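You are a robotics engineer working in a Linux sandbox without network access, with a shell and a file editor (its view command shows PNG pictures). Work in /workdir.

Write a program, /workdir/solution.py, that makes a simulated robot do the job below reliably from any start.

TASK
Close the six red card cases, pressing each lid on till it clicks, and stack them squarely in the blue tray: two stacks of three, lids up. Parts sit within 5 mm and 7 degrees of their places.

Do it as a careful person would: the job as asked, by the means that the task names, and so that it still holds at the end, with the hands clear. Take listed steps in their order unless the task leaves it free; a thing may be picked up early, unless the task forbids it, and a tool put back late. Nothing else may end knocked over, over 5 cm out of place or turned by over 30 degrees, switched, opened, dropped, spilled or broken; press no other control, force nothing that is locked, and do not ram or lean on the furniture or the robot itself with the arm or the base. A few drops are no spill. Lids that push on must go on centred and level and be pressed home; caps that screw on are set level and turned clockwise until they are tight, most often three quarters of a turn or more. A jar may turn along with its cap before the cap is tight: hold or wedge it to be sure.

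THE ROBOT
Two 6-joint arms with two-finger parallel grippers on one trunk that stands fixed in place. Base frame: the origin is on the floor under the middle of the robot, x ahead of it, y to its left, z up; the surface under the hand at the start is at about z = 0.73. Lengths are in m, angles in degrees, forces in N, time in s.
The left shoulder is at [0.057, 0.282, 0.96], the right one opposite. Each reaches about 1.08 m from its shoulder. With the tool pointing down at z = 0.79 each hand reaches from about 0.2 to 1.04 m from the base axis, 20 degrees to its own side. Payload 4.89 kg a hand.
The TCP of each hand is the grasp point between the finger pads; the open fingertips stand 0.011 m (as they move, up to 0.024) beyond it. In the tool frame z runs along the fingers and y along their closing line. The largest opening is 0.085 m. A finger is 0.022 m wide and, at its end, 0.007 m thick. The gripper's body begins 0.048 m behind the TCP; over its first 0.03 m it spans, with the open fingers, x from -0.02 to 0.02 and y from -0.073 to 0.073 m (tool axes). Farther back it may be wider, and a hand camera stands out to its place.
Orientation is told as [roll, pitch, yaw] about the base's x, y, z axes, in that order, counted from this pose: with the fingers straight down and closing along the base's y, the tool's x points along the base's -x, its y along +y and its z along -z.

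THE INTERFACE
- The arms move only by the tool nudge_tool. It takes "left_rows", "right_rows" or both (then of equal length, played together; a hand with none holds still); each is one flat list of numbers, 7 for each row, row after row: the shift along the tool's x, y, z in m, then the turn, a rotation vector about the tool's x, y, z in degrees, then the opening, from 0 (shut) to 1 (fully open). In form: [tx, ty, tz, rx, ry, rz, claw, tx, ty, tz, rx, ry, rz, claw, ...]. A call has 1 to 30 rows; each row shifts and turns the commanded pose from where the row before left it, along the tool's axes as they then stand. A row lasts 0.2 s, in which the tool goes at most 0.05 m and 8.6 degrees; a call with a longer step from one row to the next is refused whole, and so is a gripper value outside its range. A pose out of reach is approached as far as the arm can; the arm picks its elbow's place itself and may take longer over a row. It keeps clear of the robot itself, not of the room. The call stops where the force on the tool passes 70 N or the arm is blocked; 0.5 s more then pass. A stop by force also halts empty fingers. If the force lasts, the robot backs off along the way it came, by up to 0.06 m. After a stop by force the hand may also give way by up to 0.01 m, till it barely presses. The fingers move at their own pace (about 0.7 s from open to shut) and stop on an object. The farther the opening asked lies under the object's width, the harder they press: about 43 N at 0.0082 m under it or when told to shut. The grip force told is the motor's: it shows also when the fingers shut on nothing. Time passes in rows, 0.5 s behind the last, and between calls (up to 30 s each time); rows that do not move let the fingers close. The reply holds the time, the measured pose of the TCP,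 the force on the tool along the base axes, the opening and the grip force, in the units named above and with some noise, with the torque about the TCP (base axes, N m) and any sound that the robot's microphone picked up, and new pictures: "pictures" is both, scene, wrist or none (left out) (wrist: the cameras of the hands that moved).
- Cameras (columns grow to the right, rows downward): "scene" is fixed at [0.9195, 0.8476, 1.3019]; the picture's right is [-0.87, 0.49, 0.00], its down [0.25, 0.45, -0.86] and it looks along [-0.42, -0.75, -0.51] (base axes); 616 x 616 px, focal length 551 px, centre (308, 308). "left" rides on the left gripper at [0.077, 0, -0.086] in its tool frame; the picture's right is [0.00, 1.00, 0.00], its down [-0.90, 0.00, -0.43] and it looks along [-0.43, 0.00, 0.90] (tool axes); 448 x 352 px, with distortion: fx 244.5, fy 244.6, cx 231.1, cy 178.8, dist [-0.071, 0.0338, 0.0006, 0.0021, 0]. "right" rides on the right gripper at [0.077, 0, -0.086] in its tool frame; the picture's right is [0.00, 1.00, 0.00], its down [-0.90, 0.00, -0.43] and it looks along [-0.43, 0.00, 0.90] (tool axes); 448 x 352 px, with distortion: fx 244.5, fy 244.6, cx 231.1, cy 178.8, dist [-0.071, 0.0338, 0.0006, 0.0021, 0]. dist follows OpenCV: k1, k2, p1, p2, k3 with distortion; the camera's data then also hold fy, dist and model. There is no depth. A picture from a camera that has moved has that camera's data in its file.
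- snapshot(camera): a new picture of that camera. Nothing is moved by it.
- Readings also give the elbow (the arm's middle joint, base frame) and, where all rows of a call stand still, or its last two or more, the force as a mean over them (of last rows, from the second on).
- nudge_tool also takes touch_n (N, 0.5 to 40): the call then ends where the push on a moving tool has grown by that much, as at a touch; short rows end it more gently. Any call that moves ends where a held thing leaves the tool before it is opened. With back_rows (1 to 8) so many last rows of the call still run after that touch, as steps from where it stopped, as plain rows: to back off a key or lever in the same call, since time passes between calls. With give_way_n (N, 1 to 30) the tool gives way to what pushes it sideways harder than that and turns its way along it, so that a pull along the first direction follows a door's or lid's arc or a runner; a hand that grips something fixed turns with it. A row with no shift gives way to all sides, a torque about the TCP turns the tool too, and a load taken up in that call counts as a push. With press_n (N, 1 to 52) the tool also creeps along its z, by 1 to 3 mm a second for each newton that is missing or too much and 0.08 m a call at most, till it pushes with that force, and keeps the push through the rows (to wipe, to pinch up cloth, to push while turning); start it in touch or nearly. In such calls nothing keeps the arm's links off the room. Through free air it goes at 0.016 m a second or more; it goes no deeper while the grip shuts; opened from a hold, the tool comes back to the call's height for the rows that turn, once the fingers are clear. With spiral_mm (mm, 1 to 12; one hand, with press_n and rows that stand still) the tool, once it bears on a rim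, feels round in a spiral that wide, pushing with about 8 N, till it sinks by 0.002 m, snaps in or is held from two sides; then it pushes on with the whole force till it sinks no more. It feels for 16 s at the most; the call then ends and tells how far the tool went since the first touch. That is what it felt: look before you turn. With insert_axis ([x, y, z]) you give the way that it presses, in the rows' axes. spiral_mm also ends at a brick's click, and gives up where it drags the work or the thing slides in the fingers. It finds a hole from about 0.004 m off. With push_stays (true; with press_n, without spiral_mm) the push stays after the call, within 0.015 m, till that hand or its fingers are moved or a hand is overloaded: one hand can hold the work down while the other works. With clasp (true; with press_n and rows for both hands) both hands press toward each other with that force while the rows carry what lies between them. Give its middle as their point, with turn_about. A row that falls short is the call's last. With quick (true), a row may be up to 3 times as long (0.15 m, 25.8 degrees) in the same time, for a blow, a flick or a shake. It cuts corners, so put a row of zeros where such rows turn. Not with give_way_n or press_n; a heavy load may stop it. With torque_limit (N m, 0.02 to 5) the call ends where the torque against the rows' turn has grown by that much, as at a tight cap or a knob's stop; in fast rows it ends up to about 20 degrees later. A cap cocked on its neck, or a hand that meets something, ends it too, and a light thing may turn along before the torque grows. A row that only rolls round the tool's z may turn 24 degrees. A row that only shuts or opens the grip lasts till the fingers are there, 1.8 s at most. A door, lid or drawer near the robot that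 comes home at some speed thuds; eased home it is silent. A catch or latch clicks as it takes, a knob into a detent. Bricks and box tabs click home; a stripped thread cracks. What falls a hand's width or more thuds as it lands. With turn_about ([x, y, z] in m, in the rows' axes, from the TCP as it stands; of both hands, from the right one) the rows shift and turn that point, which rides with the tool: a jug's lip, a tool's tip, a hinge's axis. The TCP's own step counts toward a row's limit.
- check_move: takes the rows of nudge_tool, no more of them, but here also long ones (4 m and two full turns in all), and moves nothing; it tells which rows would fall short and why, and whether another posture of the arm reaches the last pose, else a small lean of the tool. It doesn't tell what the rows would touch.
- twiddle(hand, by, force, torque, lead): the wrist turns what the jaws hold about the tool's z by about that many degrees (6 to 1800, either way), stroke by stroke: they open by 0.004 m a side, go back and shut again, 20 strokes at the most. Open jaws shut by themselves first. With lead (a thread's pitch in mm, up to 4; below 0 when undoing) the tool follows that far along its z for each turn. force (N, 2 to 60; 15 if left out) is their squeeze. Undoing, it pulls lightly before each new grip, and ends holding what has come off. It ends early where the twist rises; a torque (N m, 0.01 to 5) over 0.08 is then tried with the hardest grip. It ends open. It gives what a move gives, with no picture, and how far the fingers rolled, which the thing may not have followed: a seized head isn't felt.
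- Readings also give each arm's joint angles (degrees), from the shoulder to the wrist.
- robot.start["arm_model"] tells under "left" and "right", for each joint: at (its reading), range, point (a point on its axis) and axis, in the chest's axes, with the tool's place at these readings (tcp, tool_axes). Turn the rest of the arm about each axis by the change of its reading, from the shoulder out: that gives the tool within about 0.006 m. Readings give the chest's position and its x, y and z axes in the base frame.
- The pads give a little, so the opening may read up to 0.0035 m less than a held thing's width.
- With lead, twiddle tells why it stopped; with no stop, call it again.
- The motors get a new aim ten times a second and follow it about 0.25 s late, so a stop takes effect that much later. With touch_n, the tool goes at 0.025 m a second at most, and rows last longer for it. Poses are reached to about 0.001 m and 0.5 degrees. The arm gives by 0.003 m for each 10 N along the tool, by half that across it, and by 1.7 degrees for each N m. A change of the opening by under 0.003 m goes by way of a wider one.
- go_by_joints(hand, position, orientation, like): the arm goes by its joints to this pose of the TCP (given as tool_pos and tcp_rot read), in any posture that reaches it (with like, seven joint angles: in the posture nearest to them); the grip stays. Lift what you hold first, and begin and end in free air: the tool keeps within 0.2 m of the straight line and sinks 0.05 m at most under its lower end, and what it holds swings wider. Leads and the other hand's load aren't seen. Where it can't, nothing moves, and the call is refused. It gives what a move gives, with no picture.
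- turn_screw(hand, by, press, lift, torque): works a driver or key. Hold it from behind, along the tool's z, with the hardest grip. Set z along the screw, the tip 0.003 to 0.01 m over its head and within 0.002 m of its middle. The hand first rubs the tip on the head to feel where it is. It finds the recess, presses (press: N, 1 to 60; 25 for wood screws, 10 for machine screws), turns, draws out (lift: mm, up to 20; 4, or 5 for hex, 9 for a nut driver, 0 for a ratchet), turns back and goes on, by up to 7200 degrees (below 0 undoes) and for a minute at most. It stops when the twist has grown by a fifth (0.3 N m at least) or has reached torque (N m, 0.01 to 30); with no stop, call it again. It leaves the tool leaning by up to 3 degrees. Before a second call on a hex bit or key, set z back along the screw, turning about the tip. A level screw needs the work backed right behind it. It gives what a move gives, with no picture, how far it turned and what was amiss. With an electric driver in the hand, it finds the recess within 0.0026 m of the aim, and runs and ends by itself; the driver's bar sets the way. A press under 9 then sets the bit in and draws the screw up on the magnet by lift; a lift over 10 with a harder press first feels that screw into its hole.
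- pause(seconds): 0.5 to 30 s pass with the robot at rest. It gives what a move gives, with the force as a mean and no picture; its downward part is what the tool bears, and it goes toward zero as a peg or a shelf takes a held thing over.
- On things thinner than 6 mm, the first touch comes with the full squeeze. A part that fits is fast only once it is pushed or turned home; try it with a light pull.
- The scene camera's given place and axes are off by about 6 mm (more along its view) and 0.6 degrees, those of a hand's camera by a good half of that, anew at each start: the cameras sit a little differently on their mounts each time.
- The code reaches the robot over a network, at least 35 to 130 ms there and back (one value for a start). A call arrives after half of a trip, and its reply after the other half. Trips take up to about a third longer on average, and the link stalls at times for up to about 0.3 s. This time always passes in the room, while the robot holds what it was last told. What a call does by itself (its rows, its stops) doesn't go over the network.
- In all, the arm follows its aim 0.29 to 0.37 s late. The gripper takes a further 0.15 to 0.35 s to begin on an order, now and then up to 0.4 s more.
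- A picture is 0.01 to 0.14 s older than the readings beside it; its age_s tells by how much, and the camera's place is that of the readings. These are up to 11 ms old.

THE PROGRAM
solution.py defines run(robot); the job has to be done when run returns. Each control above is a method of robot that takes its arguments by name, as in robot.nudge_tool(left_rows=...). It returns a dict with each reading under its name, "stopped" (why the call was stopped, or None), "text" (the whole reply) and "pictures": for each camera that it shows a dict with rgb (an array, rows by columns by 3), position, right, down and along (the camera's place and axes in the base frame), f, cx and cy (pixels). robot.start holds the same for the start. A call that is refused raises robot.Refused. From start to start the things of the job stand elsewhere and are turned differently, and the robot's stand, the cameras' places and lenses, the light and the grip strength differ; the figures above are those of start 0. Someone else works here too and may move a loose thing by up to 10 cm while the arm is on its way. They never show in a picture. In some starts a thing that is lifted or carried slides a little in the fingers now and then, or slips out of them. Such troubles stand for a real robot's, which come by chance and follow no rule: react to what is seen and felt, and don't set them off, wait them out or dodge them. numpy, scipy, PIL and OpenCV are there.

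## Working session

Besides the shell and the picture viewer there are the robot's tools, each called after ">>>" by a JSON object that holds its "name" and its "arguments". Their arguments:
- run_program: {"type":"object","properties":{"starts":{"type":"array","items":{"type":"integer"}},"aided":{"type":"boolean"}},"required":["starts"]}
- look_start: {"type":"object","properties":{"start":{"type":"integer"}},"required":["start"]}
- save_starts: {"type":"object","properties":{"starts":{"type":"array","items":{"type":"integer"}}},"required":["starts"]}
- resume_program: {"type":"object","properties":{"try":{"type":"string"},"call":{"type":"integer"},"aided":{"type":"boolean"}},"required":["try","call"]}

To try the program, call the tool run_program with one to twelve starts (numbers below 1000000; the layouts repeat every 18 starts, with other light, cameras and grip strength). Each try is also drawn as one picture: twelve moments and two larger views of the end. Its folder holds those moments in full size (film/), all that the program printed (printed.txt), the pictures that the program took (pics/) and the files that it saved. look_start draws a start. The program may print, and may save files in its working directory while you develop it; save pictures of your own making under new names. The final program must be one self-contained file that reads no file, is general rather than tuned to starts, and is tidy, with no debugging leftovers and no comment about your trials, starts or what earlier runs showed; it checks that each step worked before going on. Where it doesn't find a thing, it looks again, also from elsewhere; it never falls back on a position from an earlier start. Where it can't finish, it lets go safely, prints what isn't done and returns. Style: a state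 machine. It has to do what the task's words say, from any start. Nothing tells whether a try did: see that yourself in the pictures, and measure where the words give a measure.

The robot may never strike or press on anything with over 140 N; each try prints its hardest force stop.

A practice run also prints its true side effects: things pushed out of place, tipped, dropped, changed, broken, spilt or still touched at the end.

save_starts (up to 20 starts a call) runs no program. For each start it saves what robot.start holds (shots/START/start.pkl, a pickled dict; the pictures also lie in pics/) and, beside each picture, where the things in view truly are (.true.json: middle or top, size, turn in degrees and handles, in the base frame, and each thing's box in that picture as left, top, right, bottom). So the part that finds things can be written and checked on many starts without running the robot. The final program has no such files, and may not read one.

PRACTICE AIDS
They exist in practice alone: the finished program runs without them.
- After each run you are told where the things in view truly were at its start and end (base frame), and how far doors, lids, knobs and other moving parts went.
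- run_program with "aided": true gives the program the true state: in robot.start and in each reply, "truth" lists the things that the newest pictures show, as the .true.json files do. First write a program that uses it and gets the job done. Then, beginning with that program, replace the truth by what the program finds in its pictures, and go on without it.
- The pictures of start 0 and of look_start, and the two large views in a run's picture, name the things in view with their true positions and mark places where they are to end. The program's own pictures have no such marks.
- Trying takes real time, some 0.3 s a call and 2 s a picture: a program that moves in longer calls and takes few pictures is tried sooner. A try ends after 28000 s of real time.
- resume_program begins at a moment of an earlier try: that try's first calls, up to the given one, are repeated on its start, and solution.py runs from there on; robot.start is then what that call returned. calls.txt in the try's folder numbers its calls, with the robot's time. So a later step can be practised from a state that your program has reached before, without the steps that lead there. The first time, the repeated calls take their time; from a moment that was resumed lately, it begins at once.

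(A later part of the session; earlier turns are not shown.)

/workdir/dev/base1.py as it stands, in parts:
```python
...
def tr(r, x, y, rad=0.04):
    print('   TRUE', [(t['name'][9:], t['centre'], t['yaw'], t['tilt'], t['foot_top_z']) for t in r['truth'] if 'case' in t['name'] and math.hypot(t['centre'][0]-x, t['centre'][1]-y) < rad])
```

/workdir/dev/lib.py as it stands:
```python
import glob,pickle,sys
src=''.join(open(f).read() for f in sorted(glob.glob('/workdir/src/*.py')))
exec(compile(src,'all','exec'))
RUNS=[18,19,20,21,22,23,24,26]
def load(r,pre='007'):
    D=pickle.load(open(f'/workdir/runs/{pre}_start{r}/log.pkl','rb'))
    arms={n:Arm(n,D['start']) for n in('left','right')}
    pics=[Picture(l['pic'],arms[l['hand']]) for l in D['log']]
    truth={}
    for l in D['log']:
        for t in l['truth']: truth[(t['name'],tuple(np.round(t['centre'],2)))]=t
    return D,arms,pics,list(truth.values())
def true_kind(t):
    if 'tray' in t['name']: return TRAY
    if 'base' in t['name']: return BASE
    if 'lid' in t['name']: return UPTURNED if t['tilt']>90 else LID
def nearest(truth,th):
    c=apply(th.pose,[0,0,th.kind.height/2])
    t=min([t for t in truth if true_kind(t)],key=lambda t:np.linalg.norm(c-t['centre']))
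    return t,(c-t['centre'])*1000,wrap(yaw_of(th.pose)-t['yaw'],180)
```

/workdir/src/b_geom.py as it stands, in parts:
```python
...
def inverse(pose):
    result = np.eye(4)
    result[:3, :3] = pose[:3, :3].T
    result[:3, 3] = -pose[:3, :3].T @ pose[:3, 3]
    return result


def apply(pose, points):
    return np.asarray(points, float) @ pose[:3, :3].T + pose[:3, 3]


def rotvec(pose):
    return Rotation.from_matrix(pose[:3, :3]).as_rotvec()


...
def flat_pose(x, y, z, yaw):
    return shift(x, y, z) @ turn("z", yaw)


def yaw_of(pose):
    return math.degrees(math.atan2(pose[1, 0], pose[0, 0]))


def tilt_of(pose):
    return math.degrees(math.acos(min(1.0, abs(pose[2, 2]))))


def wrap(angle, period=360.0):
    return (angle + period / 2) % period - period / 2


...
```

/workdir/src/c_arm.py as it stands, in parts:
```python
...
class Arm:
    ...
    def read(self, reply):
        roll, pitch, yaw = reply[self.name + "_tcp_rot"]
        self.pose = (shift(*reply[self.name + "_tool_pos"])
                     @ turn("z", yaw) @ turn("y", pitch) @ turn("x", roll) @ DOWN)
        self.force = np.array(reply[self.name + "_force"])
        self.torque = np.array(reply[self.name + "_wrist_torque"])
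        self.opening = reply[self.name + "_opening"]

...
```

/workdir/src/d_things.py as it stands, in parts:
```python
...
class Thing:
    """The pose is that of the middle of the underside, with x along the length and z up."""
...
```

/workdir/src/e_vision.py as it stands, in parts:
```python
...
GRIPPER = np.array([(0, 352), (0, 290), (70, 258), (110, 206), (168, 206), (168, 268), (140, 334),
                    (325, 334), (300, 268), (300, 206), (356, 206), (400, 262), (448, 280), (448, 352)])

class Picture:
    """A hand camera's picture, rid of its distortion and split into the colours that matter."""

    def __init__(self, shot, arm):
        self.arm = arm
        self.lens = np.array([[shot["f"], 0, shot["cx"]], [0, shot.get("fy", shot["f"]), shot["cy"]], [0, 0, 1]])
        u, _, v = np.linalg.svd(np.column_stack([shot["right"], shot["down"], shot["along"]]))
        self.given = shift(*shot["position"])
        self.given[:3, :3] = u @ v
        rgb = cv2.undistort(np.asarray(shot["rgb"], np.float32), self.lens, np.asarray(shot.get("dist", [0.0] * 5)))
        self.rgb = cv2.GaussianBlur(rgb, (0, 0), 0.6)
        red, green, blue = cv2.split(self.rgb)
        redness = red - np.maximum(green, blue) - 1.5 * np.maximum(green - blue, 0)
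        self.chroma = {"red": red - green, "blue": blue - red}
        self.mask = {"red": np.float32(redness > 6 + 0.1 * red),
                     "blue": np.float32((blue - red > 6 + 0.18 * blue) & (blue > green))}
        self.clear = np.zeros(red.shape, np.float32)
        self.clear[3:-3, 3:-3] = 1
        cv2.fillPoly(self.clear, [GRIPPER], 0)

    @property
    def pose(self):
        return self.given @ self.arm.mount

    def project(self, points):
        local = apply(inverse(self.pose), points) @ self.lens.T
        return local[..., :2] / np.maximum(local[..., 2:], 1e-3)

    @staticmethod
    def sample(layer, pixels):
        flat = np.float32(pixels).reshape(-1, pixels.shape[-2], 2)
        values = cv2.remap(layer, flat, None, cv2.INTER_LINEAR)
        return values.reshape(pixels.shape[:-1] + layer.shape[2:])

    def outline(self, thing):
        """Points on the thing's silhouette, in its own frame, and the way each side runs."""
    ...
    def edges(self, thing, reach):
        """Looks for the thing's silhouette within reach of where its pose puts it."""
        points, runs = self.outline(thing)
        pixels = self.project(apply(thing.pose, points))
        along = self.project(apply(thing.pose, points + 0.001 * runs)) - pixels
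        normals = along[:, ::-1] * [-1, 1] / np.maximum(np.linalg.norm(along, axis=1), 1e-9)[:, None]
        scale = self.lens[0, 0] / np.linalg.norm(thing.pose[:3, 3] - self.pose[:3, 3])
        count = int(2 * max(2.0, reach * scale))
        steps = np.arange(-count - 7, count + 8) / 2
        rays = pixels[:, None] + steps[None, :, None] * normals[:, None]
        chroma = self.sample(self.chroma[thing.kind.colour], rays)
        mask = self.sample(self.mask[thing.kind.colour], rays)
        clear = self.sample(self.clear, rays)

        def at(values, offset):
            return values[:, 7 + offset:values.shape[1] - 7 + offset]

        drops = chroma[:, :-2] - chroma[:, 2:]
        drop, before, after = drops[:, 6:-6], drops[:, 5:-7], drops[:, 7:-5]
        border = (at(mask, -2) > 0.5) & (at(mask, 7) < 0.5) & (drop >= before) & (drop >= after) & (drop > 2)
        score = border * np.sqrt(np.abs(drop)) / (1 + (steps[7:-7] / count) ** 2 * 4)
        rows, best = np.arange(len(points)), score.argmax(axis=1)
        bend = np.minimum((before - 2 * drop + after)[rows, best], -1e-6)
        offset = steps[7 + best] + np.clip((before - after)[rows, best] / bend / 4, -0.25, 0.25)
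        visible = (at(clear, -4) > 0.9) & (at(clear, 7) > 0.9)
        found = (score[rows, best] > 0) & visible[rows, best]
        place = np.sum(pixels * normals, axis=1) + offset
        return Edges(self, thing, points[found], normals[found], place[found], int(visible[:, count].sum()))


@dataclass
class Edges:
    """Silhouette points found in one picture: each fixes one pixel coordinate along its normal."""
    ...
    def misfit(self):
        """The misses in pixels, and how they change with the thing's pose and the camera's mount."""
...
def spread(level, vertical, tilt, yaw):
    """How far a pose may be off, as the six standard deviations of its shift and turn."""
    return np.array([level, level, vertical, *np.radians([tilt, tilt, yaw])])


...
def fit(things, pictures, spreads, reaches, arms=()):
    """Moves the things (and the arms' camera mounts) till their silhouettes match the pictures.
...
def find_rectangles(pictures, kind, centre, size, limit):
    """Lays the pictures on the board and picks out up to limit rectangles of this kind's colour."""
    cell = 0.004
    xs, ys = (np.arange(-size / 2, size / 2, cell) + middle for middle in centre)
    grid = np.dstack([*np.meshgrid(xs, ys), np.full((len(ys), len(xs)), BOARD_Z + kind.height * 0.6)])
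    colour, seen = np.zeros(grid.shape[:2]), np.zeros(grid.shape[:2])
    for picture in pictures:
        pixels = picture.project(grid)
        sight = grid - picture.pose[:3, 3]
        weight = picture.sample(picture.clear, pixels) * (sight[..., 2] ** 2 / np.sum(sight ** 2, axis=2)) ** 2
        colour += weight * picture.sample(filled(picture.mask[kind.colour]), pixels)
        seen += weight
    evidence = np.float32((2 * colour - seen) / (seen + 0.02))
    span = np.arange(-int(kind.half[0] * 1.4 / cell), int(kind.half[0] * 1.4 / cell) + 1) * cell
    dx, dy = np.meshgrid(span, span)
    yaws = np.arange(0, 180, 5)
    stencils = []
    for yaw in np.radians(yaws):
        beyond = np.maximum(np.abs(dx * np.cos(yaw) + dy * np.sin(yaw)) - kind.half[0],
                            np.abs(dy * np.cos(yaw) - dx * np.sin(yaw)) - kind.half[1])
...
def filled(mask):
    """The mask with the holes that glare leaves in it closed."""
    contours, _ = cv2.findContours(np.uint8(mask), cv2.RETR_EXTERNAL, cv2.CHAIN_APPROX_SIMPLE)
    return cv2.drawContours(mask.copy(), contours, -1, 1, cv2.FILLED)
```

View /workdir/w.png

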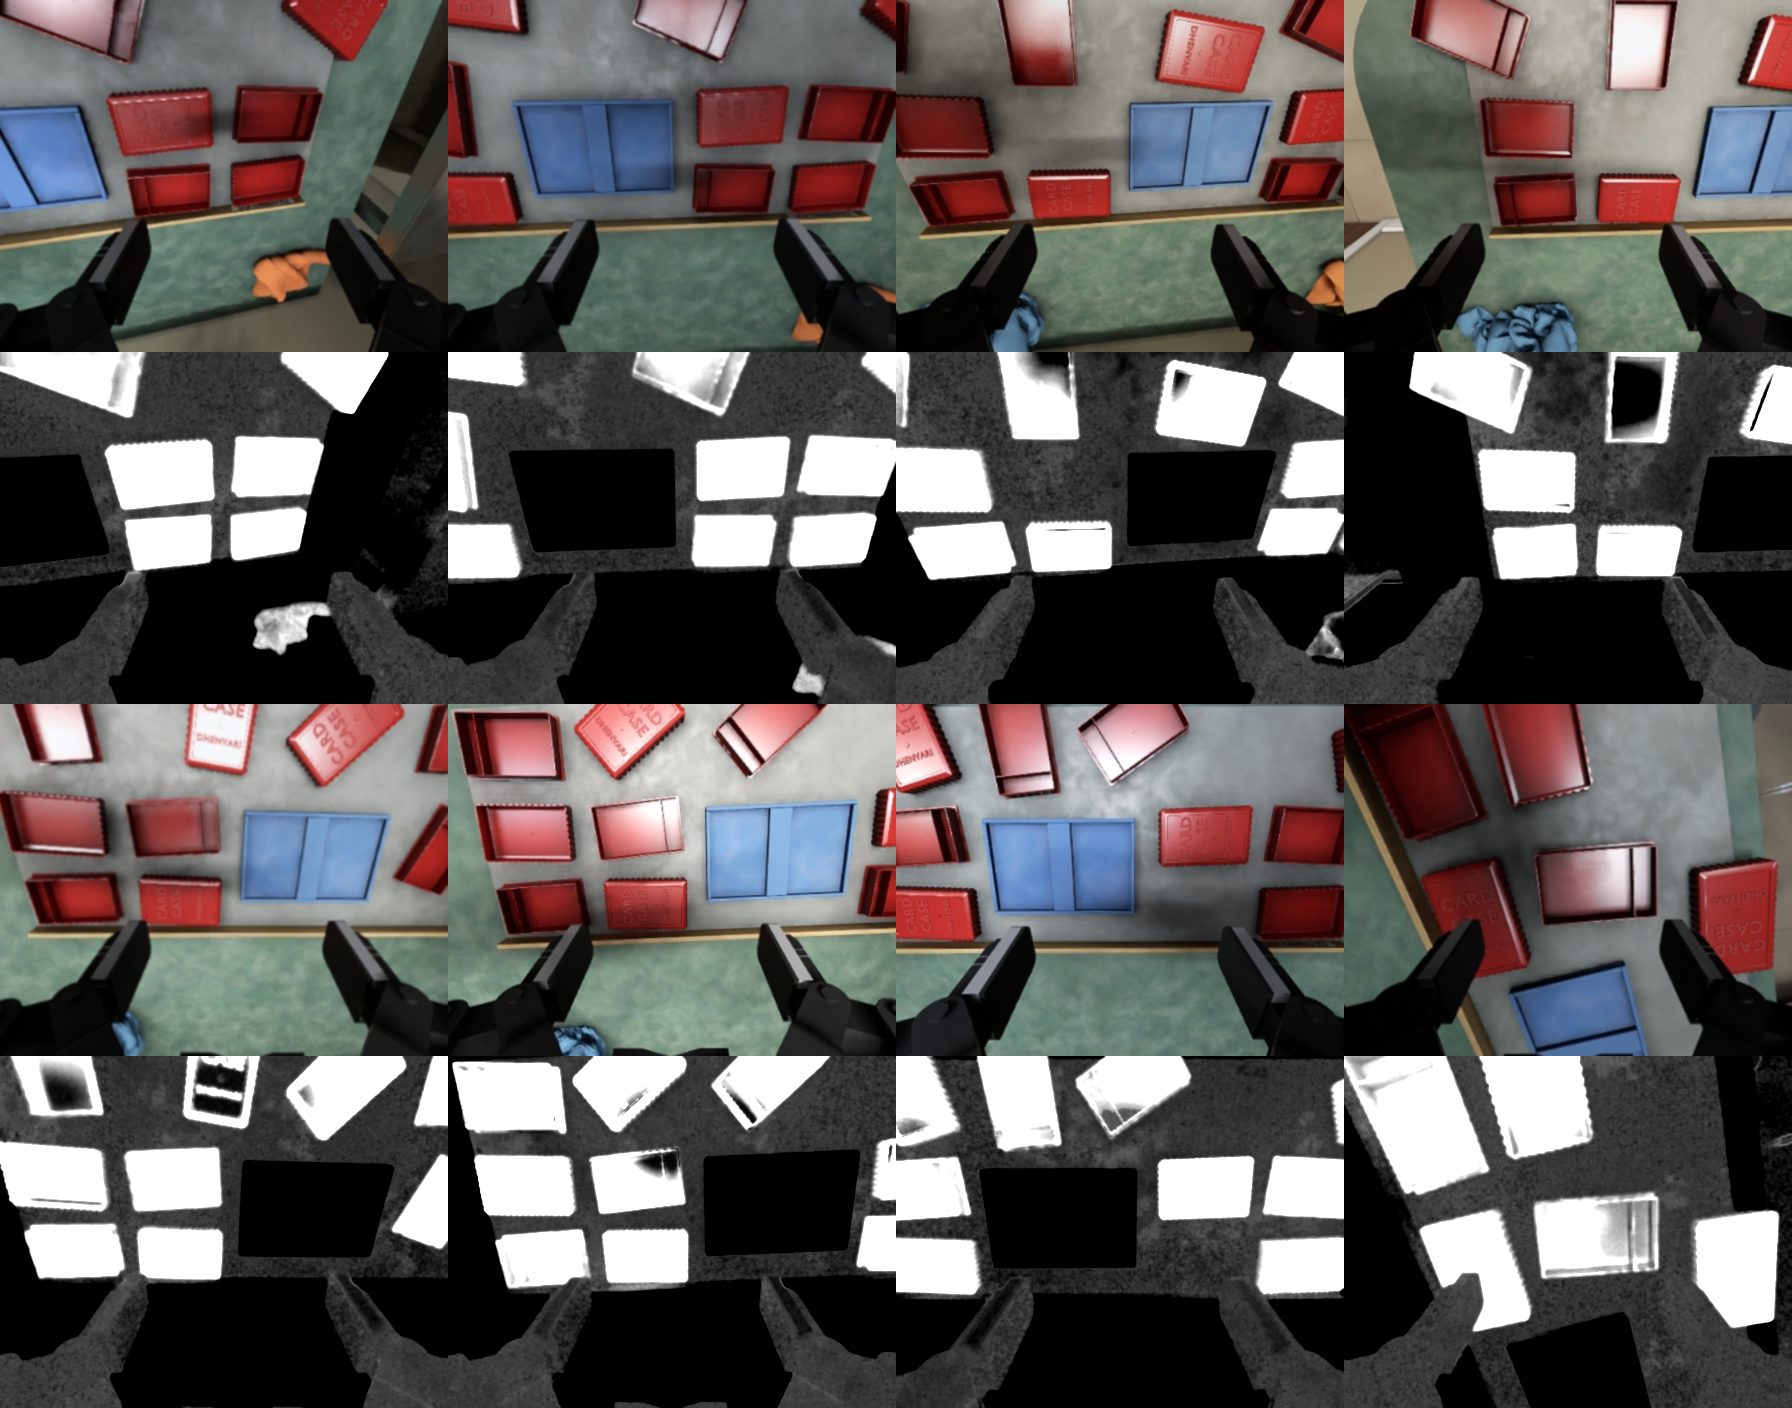

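```bash
cd /workdir; python3 - <<'EOF'
s=open('src/e_vision.py').read()
old=s[s.index("        self.rgb = cv2.GaussianBlur"):s.index("    @property\n    def pose")]
new='''        self.clear = np.zeros(rgb.shape[:2], np.float32)
        self.clear[3:-3, 3:-3] = 1
        cv2.fillPoly(self.clear, [GRIPPER], 0)
        self.rgb = balanced(cv2.GaussianBlur(rgb, (0, 0), 0.6))
        self.glare = np.float32(rgb[..., 0] > 245)
        red, green, blue = cv2.split(self.rgb)
        redness = red - np.maximum(green, blue) - 2.5 * np.maximum(green - blue - 2, 0)
        self.chroma = {"red": red - green, "blue": blue - red}
        self.mask = {"red": np.float32(redness > 8 + 0.02 * red),
                     "blue": np.float32((blue - red > 6 + 0.14 * blue) & (blue > green))}

'''
s=s.replace(old,new)
s=s.replace('''class Picture:
''','''def balanced(rgb):
    """The picture without its colour cast, judged by what is nearly grey in it."""
    pixels = rgb[::4, ::4].reshape(-1, 3)
    top = pixels.max(axis=1)
    grey = pixels[(top - pixels.min(axis=1) < 0.14 * top) & (top > 60) & (top < 235)]
    if len(grey) < 100:
        return rgb
    return np.float32(rgb / np.median(grey / grey.mean(axis=1, keepdims=True), axis=0))


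class Picture:
''')
s=s.replace('''        colour += weight * picture.sample(filled(picture.mask[kind.colour]), pixels)
''','''        mask = filled(picture.mask[kind.colour])
        weight *= 1 - picture.sample(picture.glare * (1 - mask), pixels)
        colour += weight * picture.sample(mask, pixels)
''')
open('src/e_vision.py','w').write(s)
EOF
cat > dev/v3.py <<'EOF'
exec(open('/workdir/dev/lib.py').read())
import time
np.set_printoptions(precision=2,suppress=True,linewidth=160)
def survey(r,n=8):
    D,arms,pics,truth=load(r)
    tray=find_rectangles(pics[:4],TRAY,(0.75,0),1.3,1)
    parts=find_rectangles(pics[:8],LID,tray[0].pose[:2,3],1.2,15)
    for p in parts: p.kind=true_kind(nearest(truth,p)[0])
    things=tray+parts
    fit(things,pics[:n],[spread(.02,.004,4,10)]*len(things),(0.012,0.006,0.003),list(arms.values()))
    flat=[tilt_of(t.pose)<3 for t in things]
    for t,f in zip(things,flat):
        if f: t.pose=flat_pose(*t.pose[:2,3],BOARD_Z,yaw_of(t.pose))
    q=fit(things,pics[:n],[spread(.02,.0002,.1,10) if f else spread(.02,.01,5,10) for f in flat],(0.004,0.002),list(arms.values()))
    return D,arms,pics,truth,things,q
if __name__=='__main__':
  for r in RUNS:
    for n in (8,16):
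        t0=time.time()
        D,arms,pics,truth,things,q=survey(r,n)
        E=np.array([[*nearest(truth,t)[1],nearest(truth,t)[2],tilt_of(t.pose)-abs(wrap(nearest(truth,t)[0]['tilt'],180))] for t in things])
        print(r,n,len(things),'mean',E.mean(0),'sd',E.std(0),'max',np.abs(E).max(0),round(time.time()-t0,1),'minq',min(round(a/b,2) for a,b in q))
        print('     ',[np.r_[a.mount[:3,3]*1000,np.degrees(rotvec(a.mount))] for a in arms.values()])
EOF
python3 dev/v3.py
```

```text
18 8 13 mean [-0.76  1.09 -0.5  -0.15  1.48] sd [1.6  0.66 1.12 0.55 3.32] max [ 3.89  2.18  3.18  1.64 12.14] 1.7 minq 0.58
      [array([ 0.32, -0.83, 10.44, -0.33,  0.06,  0.25]), array([-2.49,  1.21, -0.32, -0.07,  0.11, -0.45])]
18 16 13 mean [-1.    1.11 -0.3  -0.2   1.12] sd [1.18 0.36 0.65 0.5  2.11] max [3.99 1.85 1.94 1.78 6.95] 2.8 minq 0.47
      [array([-0.  , -2.55,  9.38, -0.59,  0.16,  0.18]), array([-3.17,  1.29, -0.5 , -0.09,  0.23, -0.47])]
19 8 13 mean [-0.5   0.38 -0.12 -0.22  2.5 ] sd [1.32 0.64 1.48 0.29 3.7 ] max [ 2.82  1.32  4.01  1.04 12.05] 1.7 minq 0.61
      [array([-2.24, -0.04,  1.5 , -0.35,  0.17,  0.24]), array([-4.34,  0.41,  3.16, -0.48, -0.09,  0.34])]
19 16 13 mean [-0.77  0.34 -0.16 -0.14  0.63] sd [0.53 0.45 0.7  0.16 1.34] max [1.91 1.17 2.49 0.45 4.42] 2.0 minq 0.51
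      [array([-1.87, -1.58,  0.97, -0.6 ,  0.09,  0.22]), array([-4.93,  1.02,  3.24, -0.37,  0.03,  0.29])]
20 8 13 mean [ 0.51  0.46  0.02 -0.15  1.67] sd [1.47 0.83 1.89 0.77 3.39] max [ 3.92  2.27  6.01  2.38 10.98] 1.6 minq 0.61
      [array([ 0.57, -1.61, -3.86, -0.46,  0.04, -0.24]), array([-0.75, -0.86,  0.97,  0.15,  0.02,  0.17])]
20 16 13 mean [ 0.68  0.27 -0.87  0.06  1.4 ] sd [1.76 1.48 2.58 0.62 2.61] max [6.47 5.23 8.12 1.38 9.06] 2.7 minq 0.54
      [array([ 1.46, -2.99, -2.83, -0.61, -0.17, -0.24]), array([-1.1 , -1.3 ,  0.97,  0.1 ,  0.12,  0.1 ])]
21 8 13 mean [-0.01 -0.35 -0.64  0.11  1.52] sd [1.73 1.19 1.1  0.36 3.17] max [ 3.8   3.21  3.05  1.08 11.37] 2.3 minq 0.63
      [array([ 2.58, -0.02,  5.61, -0.02, -0.14, -0.09]), array([-0.74, -2.43, -4.28,  0.3 ,  0.29, -0.42])]
21 16 13 mean [ 0.48 -0.45 -0.05  0.02  0.05] sd [0.48 1.01 0.22 0.1  0.09] max [1.17 3.07 0.65 0.16 0.36] 2.6 minq 0.55
      [array([ 2.62, -0.29,  5.33, -0.07, -0.14, -0.09]), array([-0.54, -2.28, -4.2 ,  0.33,  0.27, -0.42])]
22 8 13 mean [ 0.33  0.17 -0.52  0.15  1.94] sd [1.85 1.19 1.01 0.33 2.94] max [4.33 3.53 2.91 1.03 7.35] 1.5 minq 0.6
      [array([-2.42, -5.45, -5.67, -0.54,  0.26,  0.2 ]), array([ 3.09, -1.49, -3.67, -0.48, -0.11,  0.29])]
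22 16 13 mean [ 0.32  0.29 -0.53  0.05  1.93] sd [1.67 1.07 1.07 0.26 3.28] max [ 3.88  3.37  3.65  0.61 10.26] 2.0 minq 0.51
      [array([-2.11, -6.08, -4.98, -0.62,  0.18,  0.23]), array([ 3.11, -1.28, -3.52, -0.44, -0.1 ,  0.27])]
23 8 13 mean [ 0.36  0.7  -0.15  0.36  1.94] sd [0.95 0.73 1.99 0.48 3.13] max [ 2.68  2.32  4.19  1.52 10.25] 1.7 minq 0.56
      [array([ 0.56,  4.3 ,  2.15, -0.29,  0.41, -0.06]), array([-3.09,  1.42,  2.34, -0.36,  0.08, -0.1 ])]
23 16 13 mean [ 0.29  0.68 -0.25  0.23  1.73] sd [0.78 0.61 1.48 0.46 3.01] max [2.21 2.29 4.02 1.64 9.27] 2.6 minq 0.59
      [array([ 1.21,  3.26,  1.74, -0.46,  0.26, -0.05]), array([-3.16,  1.  ,  2.  , -0.43,  0.11, -0.1 ])]
24 8 13 mean [-0.47 -0.5   0.57 -0.09  1.16] sd [0.96 0.89 1.56 0.27 2.15] max [2.12 2.49 5.1  0.61 6.05] 1.7 minq 0.66
      [array([-1.4 ,  4.19,  6.64,  0.08,  0.27,  0.49]), array([ 2.3 , -0.86,  3.26, -0.06, -0.28, -0.09])]
24 16 13 mean [-0.45 -0.48  0.48 -0.08  0.87] sd [1.04 0.65 1.16 0.2  1.64] max [2.58 2.02 4.06 0.45 5.18] 2.5 minq 0.58
      [array([-1.09,  2.76,  6.53, -0.13,  0.21,  0.36]), array([ 2.81, -0.8 ,  2.58, -0.08, -0.35, -0.11])]
26 8 13 mean [ 0.09  0.15 -0.34 -0.01  1.73] sd [1.66 1.68 2.36 0.56 3.13] max [ 3.44  4.95  6.85  1.2  10.29] 2.0 minq 0.44
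      [array([-2.99, -0.  ,  4.39, -0.52,  0.1 ,  0.46]), array([ 1.75,  3.26,  3.87,  0.07, -0.07,  0.15])]
26 16 13 mean [ 0.16  0.08 -0.13  0.03  1.66] sd [1.51 1.75 2.43 0.54 3.04] max [2.78 5.28 7.14 1.53 9.64] 2.1 minq 0.44
      [array([-3.32, -0.3 ,  4.16, -0.58,  0.14,  0.47]), array([ 2.25,  4.09,  3.86,  0.22, -0.15,  0.16])]
```

```bash
cd /workdir; cat >> dev/lib.py <<'EOF'
def draw(pic,things,reach=0.003,z=2):
    im=cv2.resize(np.uint8(np.clip(255*(np.clip(pic.rgb,0,255)/255)**0.6,0,255)),None,fx=z,fy=z,interpolation=cv2.INTER_CUBIC)
    for th in things:
        pts,_=pic.outline(th)
        for q in pic.project(apply(th.pose,pts)):
            if abs(q).max()<2000: cv2.circle(im,tuple(np.int32(np.round(((q+.5)*z-.5)*16))),10,(255,255,0),-1,cv2.LINE_AA,4)
        e=pic.edges(th,reach)
        if len(e.points):
            m=e.misfit()[0]; px=pic.project(apply(th.pose,e.points))-m[:,None]*e.normals
            for q in px: cv2.circle(im,tuple(np.int32(np.round(((q+.5)*z-.5)*16))),12,(0,255,255),-1,cv2.LINE_AA,4)
    return im
def save(ims,n=2):
    while len(ims)%n: ims.append(ims[0]*0)
    cv2.imwrite('/workdir/w.png',np.vstack([np.hstack(ims[i:i+n]) for i in range(0,len(ims),n)])[...,::-1])
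EOF
cat > dev/v4.py <<'EOF'
__name__='x'
exec(open('/workdir/dev/v3.py').read())
D,arms,pics,truth,things,q=survey(18,16)
save([draw(pics[i],things) for i in (2,5,10,11)])
print(q)
EOF
python3 dev/v4.py
```

```text
[(320, 377), (555, 558), (468, 606), (191, 282), (232, 242), (330, 400), (172, 365), (473, 498), (333, 417), (277, 305), (148, 208), (250, 374), (198, 241)]
```

View /workdir/w.png

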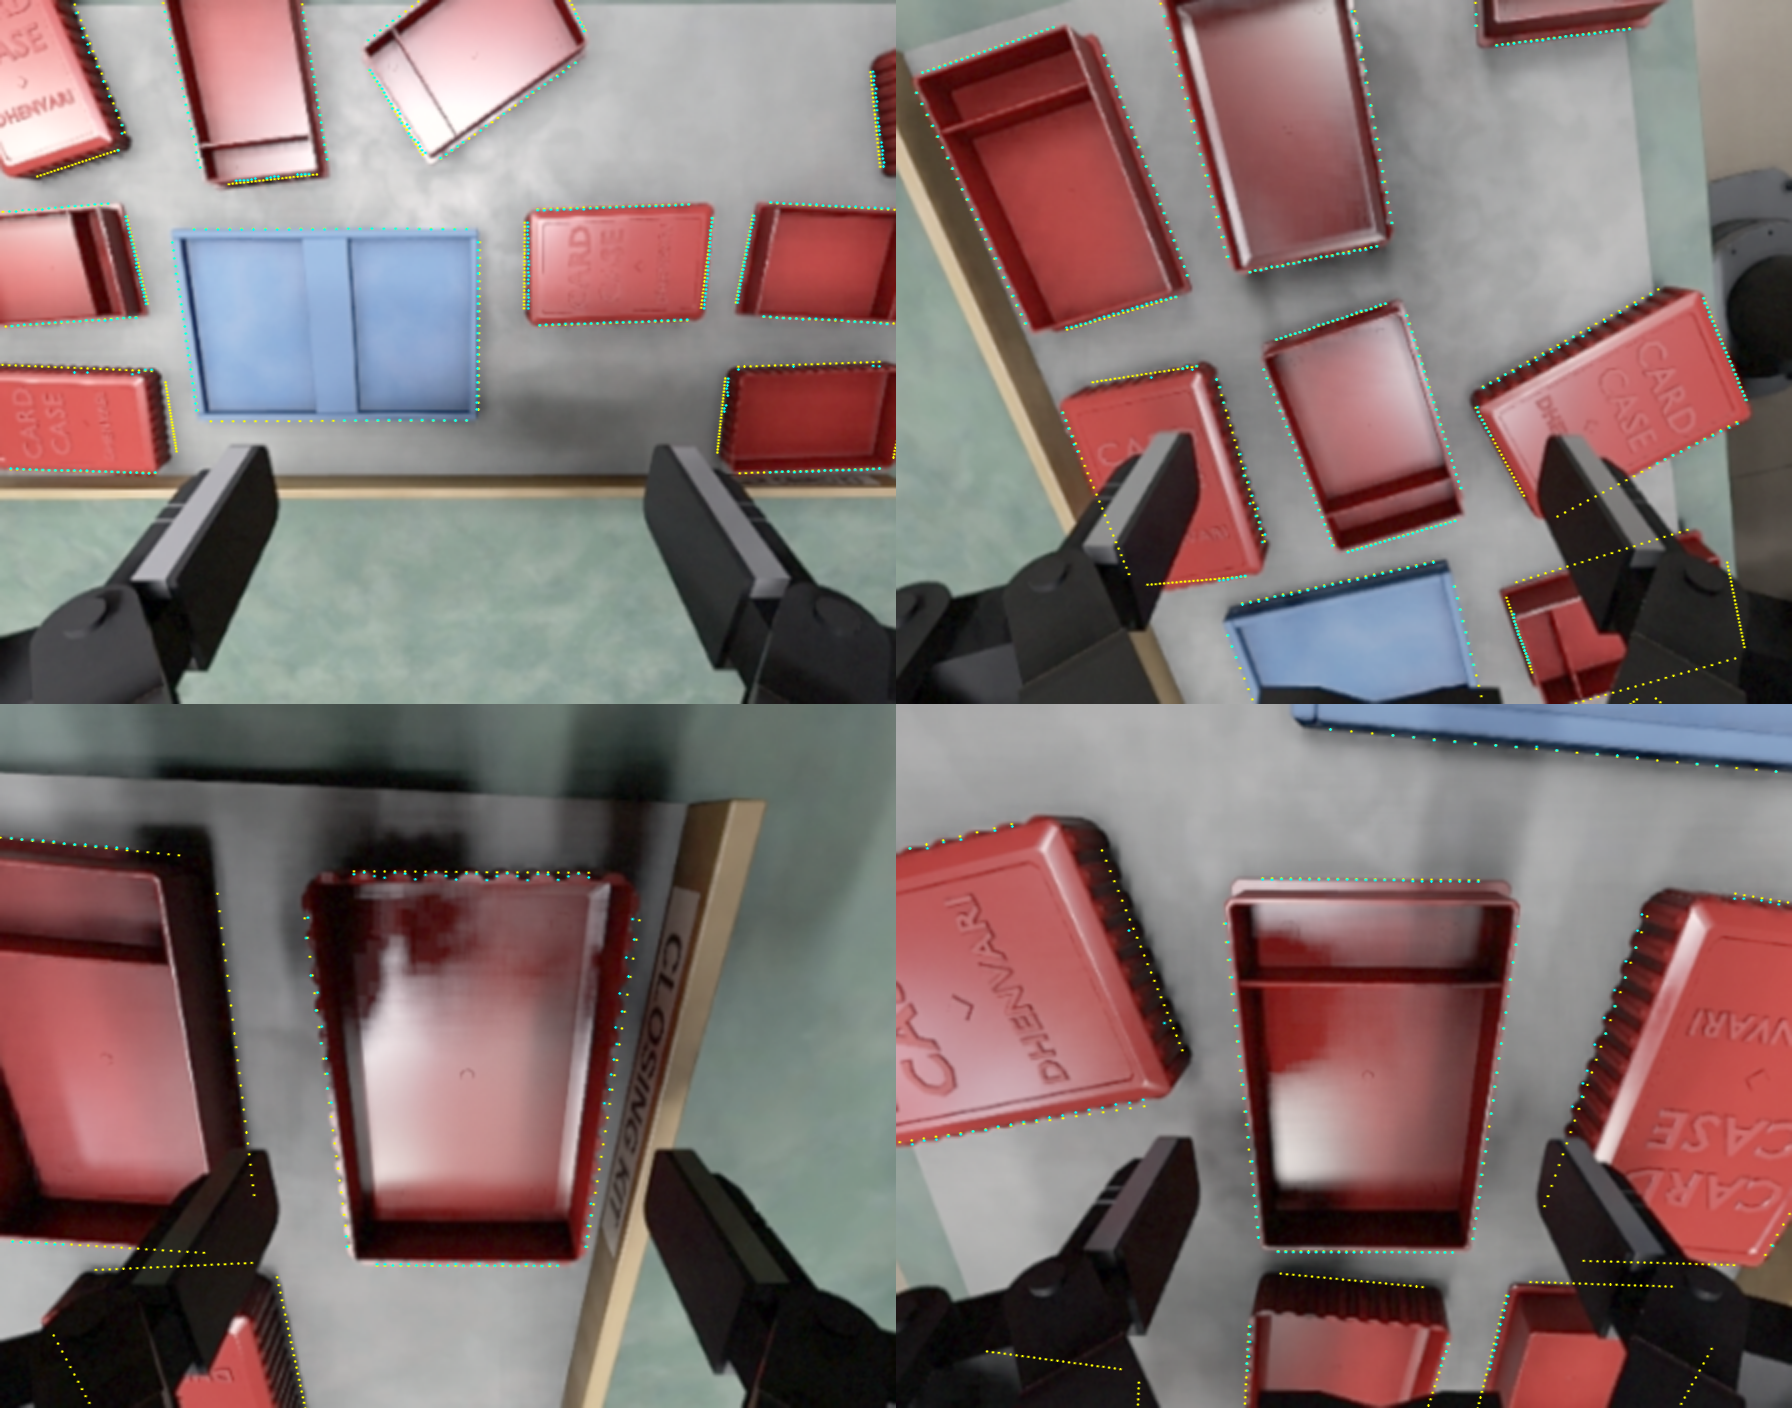

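```bash
cd /workdir; python3 - <<'EOF'
s=open('src/e_vision.py').read()
old=s[s.index("        count = int(2 * max(2.0"):s.index("@dataclass\nclass Edges")]
new='''        count = int(2 * max(2.5, reach * scale))

        def across(layer, steps):
            return self.sample(layer, pixels[:, None] + steps[..., None] * normals[:, None])

        steps = np.arange(-count - 2, count + 6) / 2
        inside = across(self.mask[thing.kind.colour], steps[None]) > 0.5
        border = inside[:, :-7] & inside[:, 2:-5] & ~inside[:, 3:-4] & ~inside[:, 7:]
        nearness = border / (1 + np.abs(steps[2:-5] - 0.5))
        steps = steps[2 + nearness.argmax(axis=1), None] + np.arange(-7, 6) / 2
        colours = across(self.rgb, steps)
        contrast = np.linalg.norm(colours - colours[:, -1:], axis=2)
        drop = contrast[:, :-2] - contrast[:, 2:]
        before, middle, after = drop[:, :-2], drop[:, 1:-1], drop[:, 2:]
        peaks = middle * ((middle >= before) & (middle >= after)) * np.exp(-(np.arange(-4, 5) / 3.5) ** 2)
        best = np.arange(len(points)), peaks.argmax(axis=1)
        bend = np.minimum((before - 2 * middle + after)[best], -1e-6)
        offset = steps[:, 2:-2][best] + (before - after)[best] / bend / 4
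        visible = across(self.clear, steps[:, [0, -1]]).min(axis=1) > 0.9
        found = border.any(axis=1) & (peaks[best] > 2) & visible
        places = np.sum(pixels * normals, axis=1) + offset
        return Edges(self, thing, points[found], normals[found], places[found], int(visible.sum()))


'''
s=s.replace(old,new).replace('''        self.chroma = {"red": red - green, "blue": blue - red}
''','')
open('src/e_vision.py','w').write(s)
EOF
python3 dev/v3.py
```

```text
18 8 13 mean [-0.69  0.9  -0.17  0.09  0.58] sd [0.48 0.36 0.74 0.28 1.37] max [1.36 1.65 2.69 0.55 4.58] 2.7 minq 0.68
      [array([ 0.53,  0.25,  9.03, -0.21,  0.02,  0.17]), array([-1.86,  1.03, -1.44, -0.18, -0.  , -0.48])]
18 16 13 mean [-0.51  1.04 -0.    0.03  0.03] sd [0.37 0.48 0.14 0.15 0.03] max [0.92 1.79 0.38 0.35 0.09] 2.8 minq 0.61
      [array([ 0.57, -1.36,  9.17, -0.46,  0.  ,  0.15]), array([-3.06,  1.76, -1.68, -0.09,  0.2 , -0.46])]
19 8 13 mean [-0.44  0.13  0.12 -0.1   1.12] sd [0.66 0.57 1.43 0.25 1.9 ] max [1.46 1.6  4.26 0.48 6.18] 2.1 minq 0.55
      [array([-2.09,  0.69,  0.5 , -0.25,  0.13,  0.26]), array([-4.  ,  2.01,  2.08, -0.29, -0.15,  0.31])]
19 16 13 mean [-0.27  0.11 -0.19 -0.11  0.36] sd [0.51 0.29 0.49 0.15 0.92] max [1.49 0.8  1.57 0.38 3.4 ] 2.5 minq 0.52
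      [array([-2.03, -1.34,  0.37, -0.6 ,  0.09,  0.23]), array([-4.25,  1.8 ,  2.81, -0.32, -0.09,  0.28])]
20 8 13 mean [ 0.56  0.06 -0.03 -0.03  1.04] sd [1.12 0.91 0.66 0.81 1.69] max [2.2  2.76 1.65 2.17 5.05] 1.7 minq 0.62
      [array([ 0.72, -1.01, -3.88, -0.33, -0.04, -0.15]), array([-0.76, -0.18, -1.04,  0.17,  0.07,  0.07])]
20 16 13 mean [ 0.71 -0.04  0.07  0.01  0.38] sd [1.04 0.33 0.44 0.52 1.2 ] max [2.78 0.74 1.35 1.12 4.52] 3.2 minq 0.47
      [array([ 1.47, -2.94, -4.16, -0.65, -0.16, -0.21]), array([ 0.39,  0.02, -0.4 ,  0.22, -0.14,  0.03])]
21 8 13 mean [ 0.53 -0.49 -0.07  0.11  0.79] sd [0.87 1.   2.23 0.42 1.85] max [1.96 2.28 5.69 1.06 5.69] 2.6 minq 0.68
      [array([ 2.1 ,  0.73,  3.64,  0.03, -0.05, -0.16]), array([-0.26, -2.66, -4.85,  0.18,  0.22, -0.44])]
21 16 13 mean [ 0.75 -0.5   0.46  0.19  0.39] sd [0.62 0.71 1.37 0.22 1.24] max [1.91 1.5  5.14 0.63 4.68] 3.6 minq 0.63
      [array([ 2.25,  0.29,  4.19, -0.01, -0.09, -0.12]), array([-0.47, -2.28, -4.9 ,  0.24,  0.25, -0.45])]
22 8 13 mean [ 0.09 -0.01 -0.12  0.07  0.61] sd [0.63 0.56 0.97 0.25 1.4 ] max [1.55 0.77 3.1  0.65 3.94] 2.2 minq 0.64
      [array([-2.  , -5.02, -5.67, -0.45,  0.15,  0.3 ]), array([ 3.75, -0.65, -4.83, -0.36, -0.21,  0.26])]
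22 16 13 mean [ 0.24 -0.04 -0.15  0.01  0.23] sd [0.61 0.68 0.55 0.17 0.72] max [1.72 1.81 2.   0.36 2.74] 3.2 minq 0.53
      [array([-1.79, -5.68, -5.41, -0.56,  0.13,  0.21]), array([ 3.72, -0.53, -4.92, -0.36, -0.2 ,  0.27])]
23 8 13 mean [ 0.27  0.62 -0.6   0.26  1.95] sd [0.66 0.29 1.81 0.47 2.39] max [1.51 1.16 4.97 1.66 6.17] 2.1 minq 0.56
      [array([ 0.39,  4.51,  1.23, -0.31,  0.44, -0.02]), array([-2.56,  2.24,  1.37, -0.23, -0.04, -0.06])]
23 16 13 mean [ 0.46  0.6  -0.29  0.18  0.53] sd [0.66 0.32 1.32 0.49 1.66] max [1.78 1.33 4.77 1.66 6.26] 2.9 minq 0.49
      [array([ 0.83,  4.26,  0.98, -0.36,  0.36, -0.07]), array([-2.43,  0.94,  1.02, -0.49, -0.06, -0.09])]
24 8 13 mean [-0.08 -0.33  0.54 -0.11  0.81] sd [0.9  0.44 1.27 0.41 1.44] max [1.63 1.5  4.11 1.29 3.62] 2.1 minq 0.74
      [array([-1.26,  3.56,  5.55, -0.08,  0.24,  0.46]), array([ 3.38, -0.49,  0.88, -0.15, -0.42, -0.24])]
24 16 13 mean [-0.16 -0.57  0.31  0.04  0.34] sd [0.92 0.71 1.06 0.33 1.07] max [1.65 2.57 3.97 0.95 4.04] 3.1 minq 0.66
      [array([-1.25,  2.6 ,  5.95, -0.21,  0.25,  0.39]), array([ 3.42, -0.27,  0.82, -0.13, -0.43, -0.22])]
26 8 13 mean [-0.18 -0.72 -0.08 -0.29  0.78] sd [0.89 0.64 1.04 0.36 2.27] max [1.64 1.61 3.34 1.05 8.4 ] 1.7 minq 0.57
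      [array([-2.97,  0.8 ,  2.94, -0.49,  0.06,  0.53]), array([ 2.08,  2.65,  2.61, -0.08, -0.12,  0.15])]
26 16 13 mean [-0.21 -0.71 -0.14 -0.22  0.61] sd [0.93 0.6  0.93 0.33 2.05] max [1.6  1.52 3.12 0.87 7.65] 2.4 minq 0.56
      [array([-3.09,  0.41,  3.09, -0.56,  0.07,  0.53]), array([ 2.74,  3.68,  2.74,  0.11, -0.2 ,  0.13])]
```

```bash
cd /workdir; cat > dev/v5.py <<'EOF'
exec(open('/workdir/dev/lib.py').read())
np.set_printoptions(precision=2,suppress=True,linewidth=200)
rec=[]
for r in RUNS:
    D,arms,pics,truth=load(r)
    things=[Thing(true_kind(t),flat_pose(*t['centre'][:2],BOARD_Z,t['yaw'])) for t in truth if true_kind(t) and t['tilt'] in (0,180) and t['foot_top_z'][0]>0.741]
    fit(things,pics,[spread(.0003,.0001,.03,.3)]*len(things),(0.01,0.006,0.003,0.002),list(arms.values()))
    print(r,[np.r_[a.mount[:3,3]*1000,np.degrees(rotvec(a.mount))] for a in arms.values()])
    for th in things:
        for i,p in enumerate(pics):
            e=p.edges(th,0.004)
            if len(e.points)<8: continue
            m,J,_=e.misfit(); eye=apply(inverse(th.pose),p.pose[:3,3])
            for axis in (0,1):
                for sg in(-1,1):
                    k=(e.points[:,axis]*sg>th.kind.half[axis]-0.006)
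                    if k.sum()<10: continue
                    d=np.median(e.points[k,axis]*sg-m[k]/np.abs(J[k,axis])); z=e.points[k,2][0]
                    t=(d-sg*eye[axis])/(eye[2]-z)
                    rec.append((th.kind.name,axis,t,d+t*z-th.kind.half[axis],np.median(1/np.abs(J[k,axis])),-np.median(m[k]),r))
pickle.dump(rec,open('/tmp/rec.pkl','wb'))
for kind in (BASE,LID,UPTURNED,TRAY):
    print(kind.name)
    for lo,hi in [(-1.5,-.6),(-.6,-.3),(-.3,-.1),(-.1,.05),(.05,.15),(.15,.3),(.3,.5),(.5,.8),(.8,1.5)]:
        line=f'  t {lo:5.2f}..{hi:5.2f} '
        for ax in (0,1):
          for near in (1,0):
            v=np.array([(x[5]*x[4]*1000,x[5]) for x in rec if x[0]==kind.name and x[1]==ax and lo<=x[2]<hi and (x[4]<0.0009)==near])
            line+= f'| {"xy"[ax]}{"N" if near else "F"} {np.median(v[:,0]):5.2f}±{v[:,0].std():4.2f} ({len(v):3d})' if len(v)>1 else '|'+' '*20
        print(line)
EOF
python3 dev/v5.py
```

```text
18 [array([ 0.82, -1.02,  9.35, -0.45, -0.08,  0.09]), array([-2.09,  2.56, -1.23, -0.01, -0.04, -0.46])]
19 [array([-1.95, -1.04,  0.61, -0.55,  0.08,  0.19]), array([-3.59,  1.77,  2.63, -0.38, -0.21,  0.23])]
20 [array([ 1.41, -2.56, -3.89, -0.55, -0.15, -0.16]), array([-0.04, -0.06,  0.22,  0.28, -0.08,  0.1 ])]
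21 [array([ 2.08,  0.45,  4.42,  0.05, -0.08, -0.05]), array([-1.28, -3.1 , -4.71,  0.17,  0.39, -0.37])]
22 [array([-1.75, -5.53, -5.05, -0.51,  0.1 ,  0.23]), array([ 3.48, -0.98, -4.66, -0.42, -0.16,  0.27])]
23 [array([ 0.89,  4.54,  1.36, -0.28,  0.31, -0.01]), array([-2.27,  0.74,  1.24, -0.45, -0.11, -0.11])]
24 [array([-1.53,  2.6 ,  6.36, -0.17,  0.31,  0.38]), array([ 3.44, -1.85,  2.19, -0.33, -0.33, -0.24])]
26 [array([-3.46, -0.03,  4.16, -0.56,  0.16,  0.52]), array([ 2.61,  3.29,  2.61,  0.07, -0.14,  0.12])]
base
  t -1.50..-0.60 | xN -0.62±0.14 (  4)| xF -0.86±0.58 ( 23)| yN -0.39±0.25 (  3)| yF -0.80±0.61 ( 15)
  t -0.60..-0.30 | xN -0.37±0.11 (  3)| xF -0.77±0.50 ( 27)| yN -0.34±0.27 ( 14)| yF -0.18±0.49 ( 43)
  t -0.30..-0.10 | xN -0.14±0.39 ( 34)| xF -0.15±0.66 ( 60)|                    | yF -0.22±1.00 ( 55)
  t -0.10.. 0.05 | xN -0.08±0.55 ( 31)| xF -0.18±1.06 ( 63)|                    | yF -0.28±0.31 ( 29)
  t  0.05.. 0.15 |                    | xF -0.60±0.77 ( 15)| yN -0.54±0.14 (  2)| yF -0.30±0.80 ( 48)
  t  0.15.. 0.30 |                    | xF -1.13±0.55 ( 14)| yN -0.33±0.47 ( 43)| yF -1.05±0.72 ( 30)
  t  0.30.. 0.50 | xN -0.10±0.79 (  3)| xF -1.17±0.65 ( 36)| yN -0.09±0.29 ( 21)| yF -1.24±1.22 ( 36)
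  t  0.50.. 0.80 |                    | xF -0.93±0.84 ( 31)|                    | yF  0.86±1.70 ( 36)
  t  0.80.. 1.50 |                    | xF -0.63±0.70 ( 37)|                    | yF  0.42±0.71 (  3)
lid
  t -1.50..-0.60 |                    | xF -0.86±0.58 ( 17)|                    | yF -0.40±0.33 (  4)
  t -0.60..-0.30 |                    | xF -0.60±0.23 (  8)|                    | yF -0.54±0.47 ( 28)
  t -0.30..-0.10 | xN -1.05±1.03 ( 13)| xF -0.33±0.92 ( 35)|                    | yF -0.31±0.33 ( 30)
  t -0.10.. 0.05 | xN -0.10±1.06 ( 10)| xF -0.02±0.66 ( 41)| yN -0.10±0.29 (  2)| yF -0.04±0.85 ( 14)
  t  0.05.. 0.15 | xN -0.67±0.35 (  2)| xF  0.08±0.63 (  7)| yN -0.17±0.07 (  2)| yF -0.20±0.25 ( 30)
  t  0.15.. 0.30 | xN -0.66±0.01 (  2)| xF -0.33±0.32 (  6)| yN -0.20±0.22 ( 15)| yF -0.28±0.26 ( 23)
  t  0.30.. 0.50 |                    | xF -0.08±0.28 ( 31)| yN -0.32±0.19 ( 12)| yF -0.12±1.99 ( 13)
  t  0.50.. 0.80 |                    | xF -0.11±0.51 ( 21)| yN  0.06±0.16 (  3)| yF  0.11±1.23 ( 32)
  t  0.80.. 1.50 |                    | xF  0.61±0.36 ( 13)|                    |                    
upturned lid
  t -1.50..-0.60 |                    |                    |                    | yF -0.26±0.24 (  2)
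  t -0.60..-0.30 |                    | xF -0.66±0.29 ( 16)|                    | yF -0.30±0.25 ( 19)
  t -0.30..-0.10 | xN -1.97±0.66 ( 26)| xF -0.55±0.55 ( 11)|                    | yF -0.19±0.28 ( 13)
  t -0.10.. 0.05 | xN -0.69±0.48 ( 10)| xF -0.54±0.78 ( 27)|                    | yF -0.69±0.93 (  7)
  t  0.05.. 0.15 |                    | xF -1.50±0.74 (  6)| yN -0.76±1.09 (  7)| yF -2.34±0.90 ( 16)
  t  0.15.. 0.30 |                    | xF -1.48±0.69 (  4)| yN -0.39±0.87 ( 14)| yF -1.04±0.58 ( 21)
  t  0.30.. 0.50 | xN  0.12±0.55 (  2)| xF -1.24±0.64 ( 11)| yN -0.43±0.40 ( 16)| yF  0.16±1.76 ( 10)
  t  0.50.. 0.80 |                    | xF -1.38±0.95 ( 16)|                    | yF  0.92±0.81 ( 18)
  t  0.80.. 1.50 |                    | xF -1.57±0.70 ( 18)|                    |                    
tray
  t -1.50..-0.60 |                    | xF -1.32±0.46 (  4)|                    | yF -1.77±0.08 (  3)
  t -0.60..-0.30 |                    | xF -0.76±2.02 ( 12)|                    |                    
  t -0.30..-0.10 | xN -0.95±0.32 (  2)| xF  0.28±1.17 (  7)|                    | yF  0.16±0.17 (  4)
  t -0.10.. 0.05 |                    | xF -0.87±1.38 (  9)|                    | yF -0.07±0.61 ( 21)
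  t  0.05.. 0.15 |                    |                    |                    | yF -0.13±0.37 ( 14)
  t  0.15.. 0.30 |                    |                    |                    |                    
  t  0.30.. 0.50 |                    |                    |                    | yF -0.34±0.36 ( 28)
  t  0.50.. 0.80 |                    | xF -0.54±0.36 ( 16)|                    | yF -0.18±0.20 (  6)
  t  0.80.. 1.50 |                    |                    |                    |                    
```

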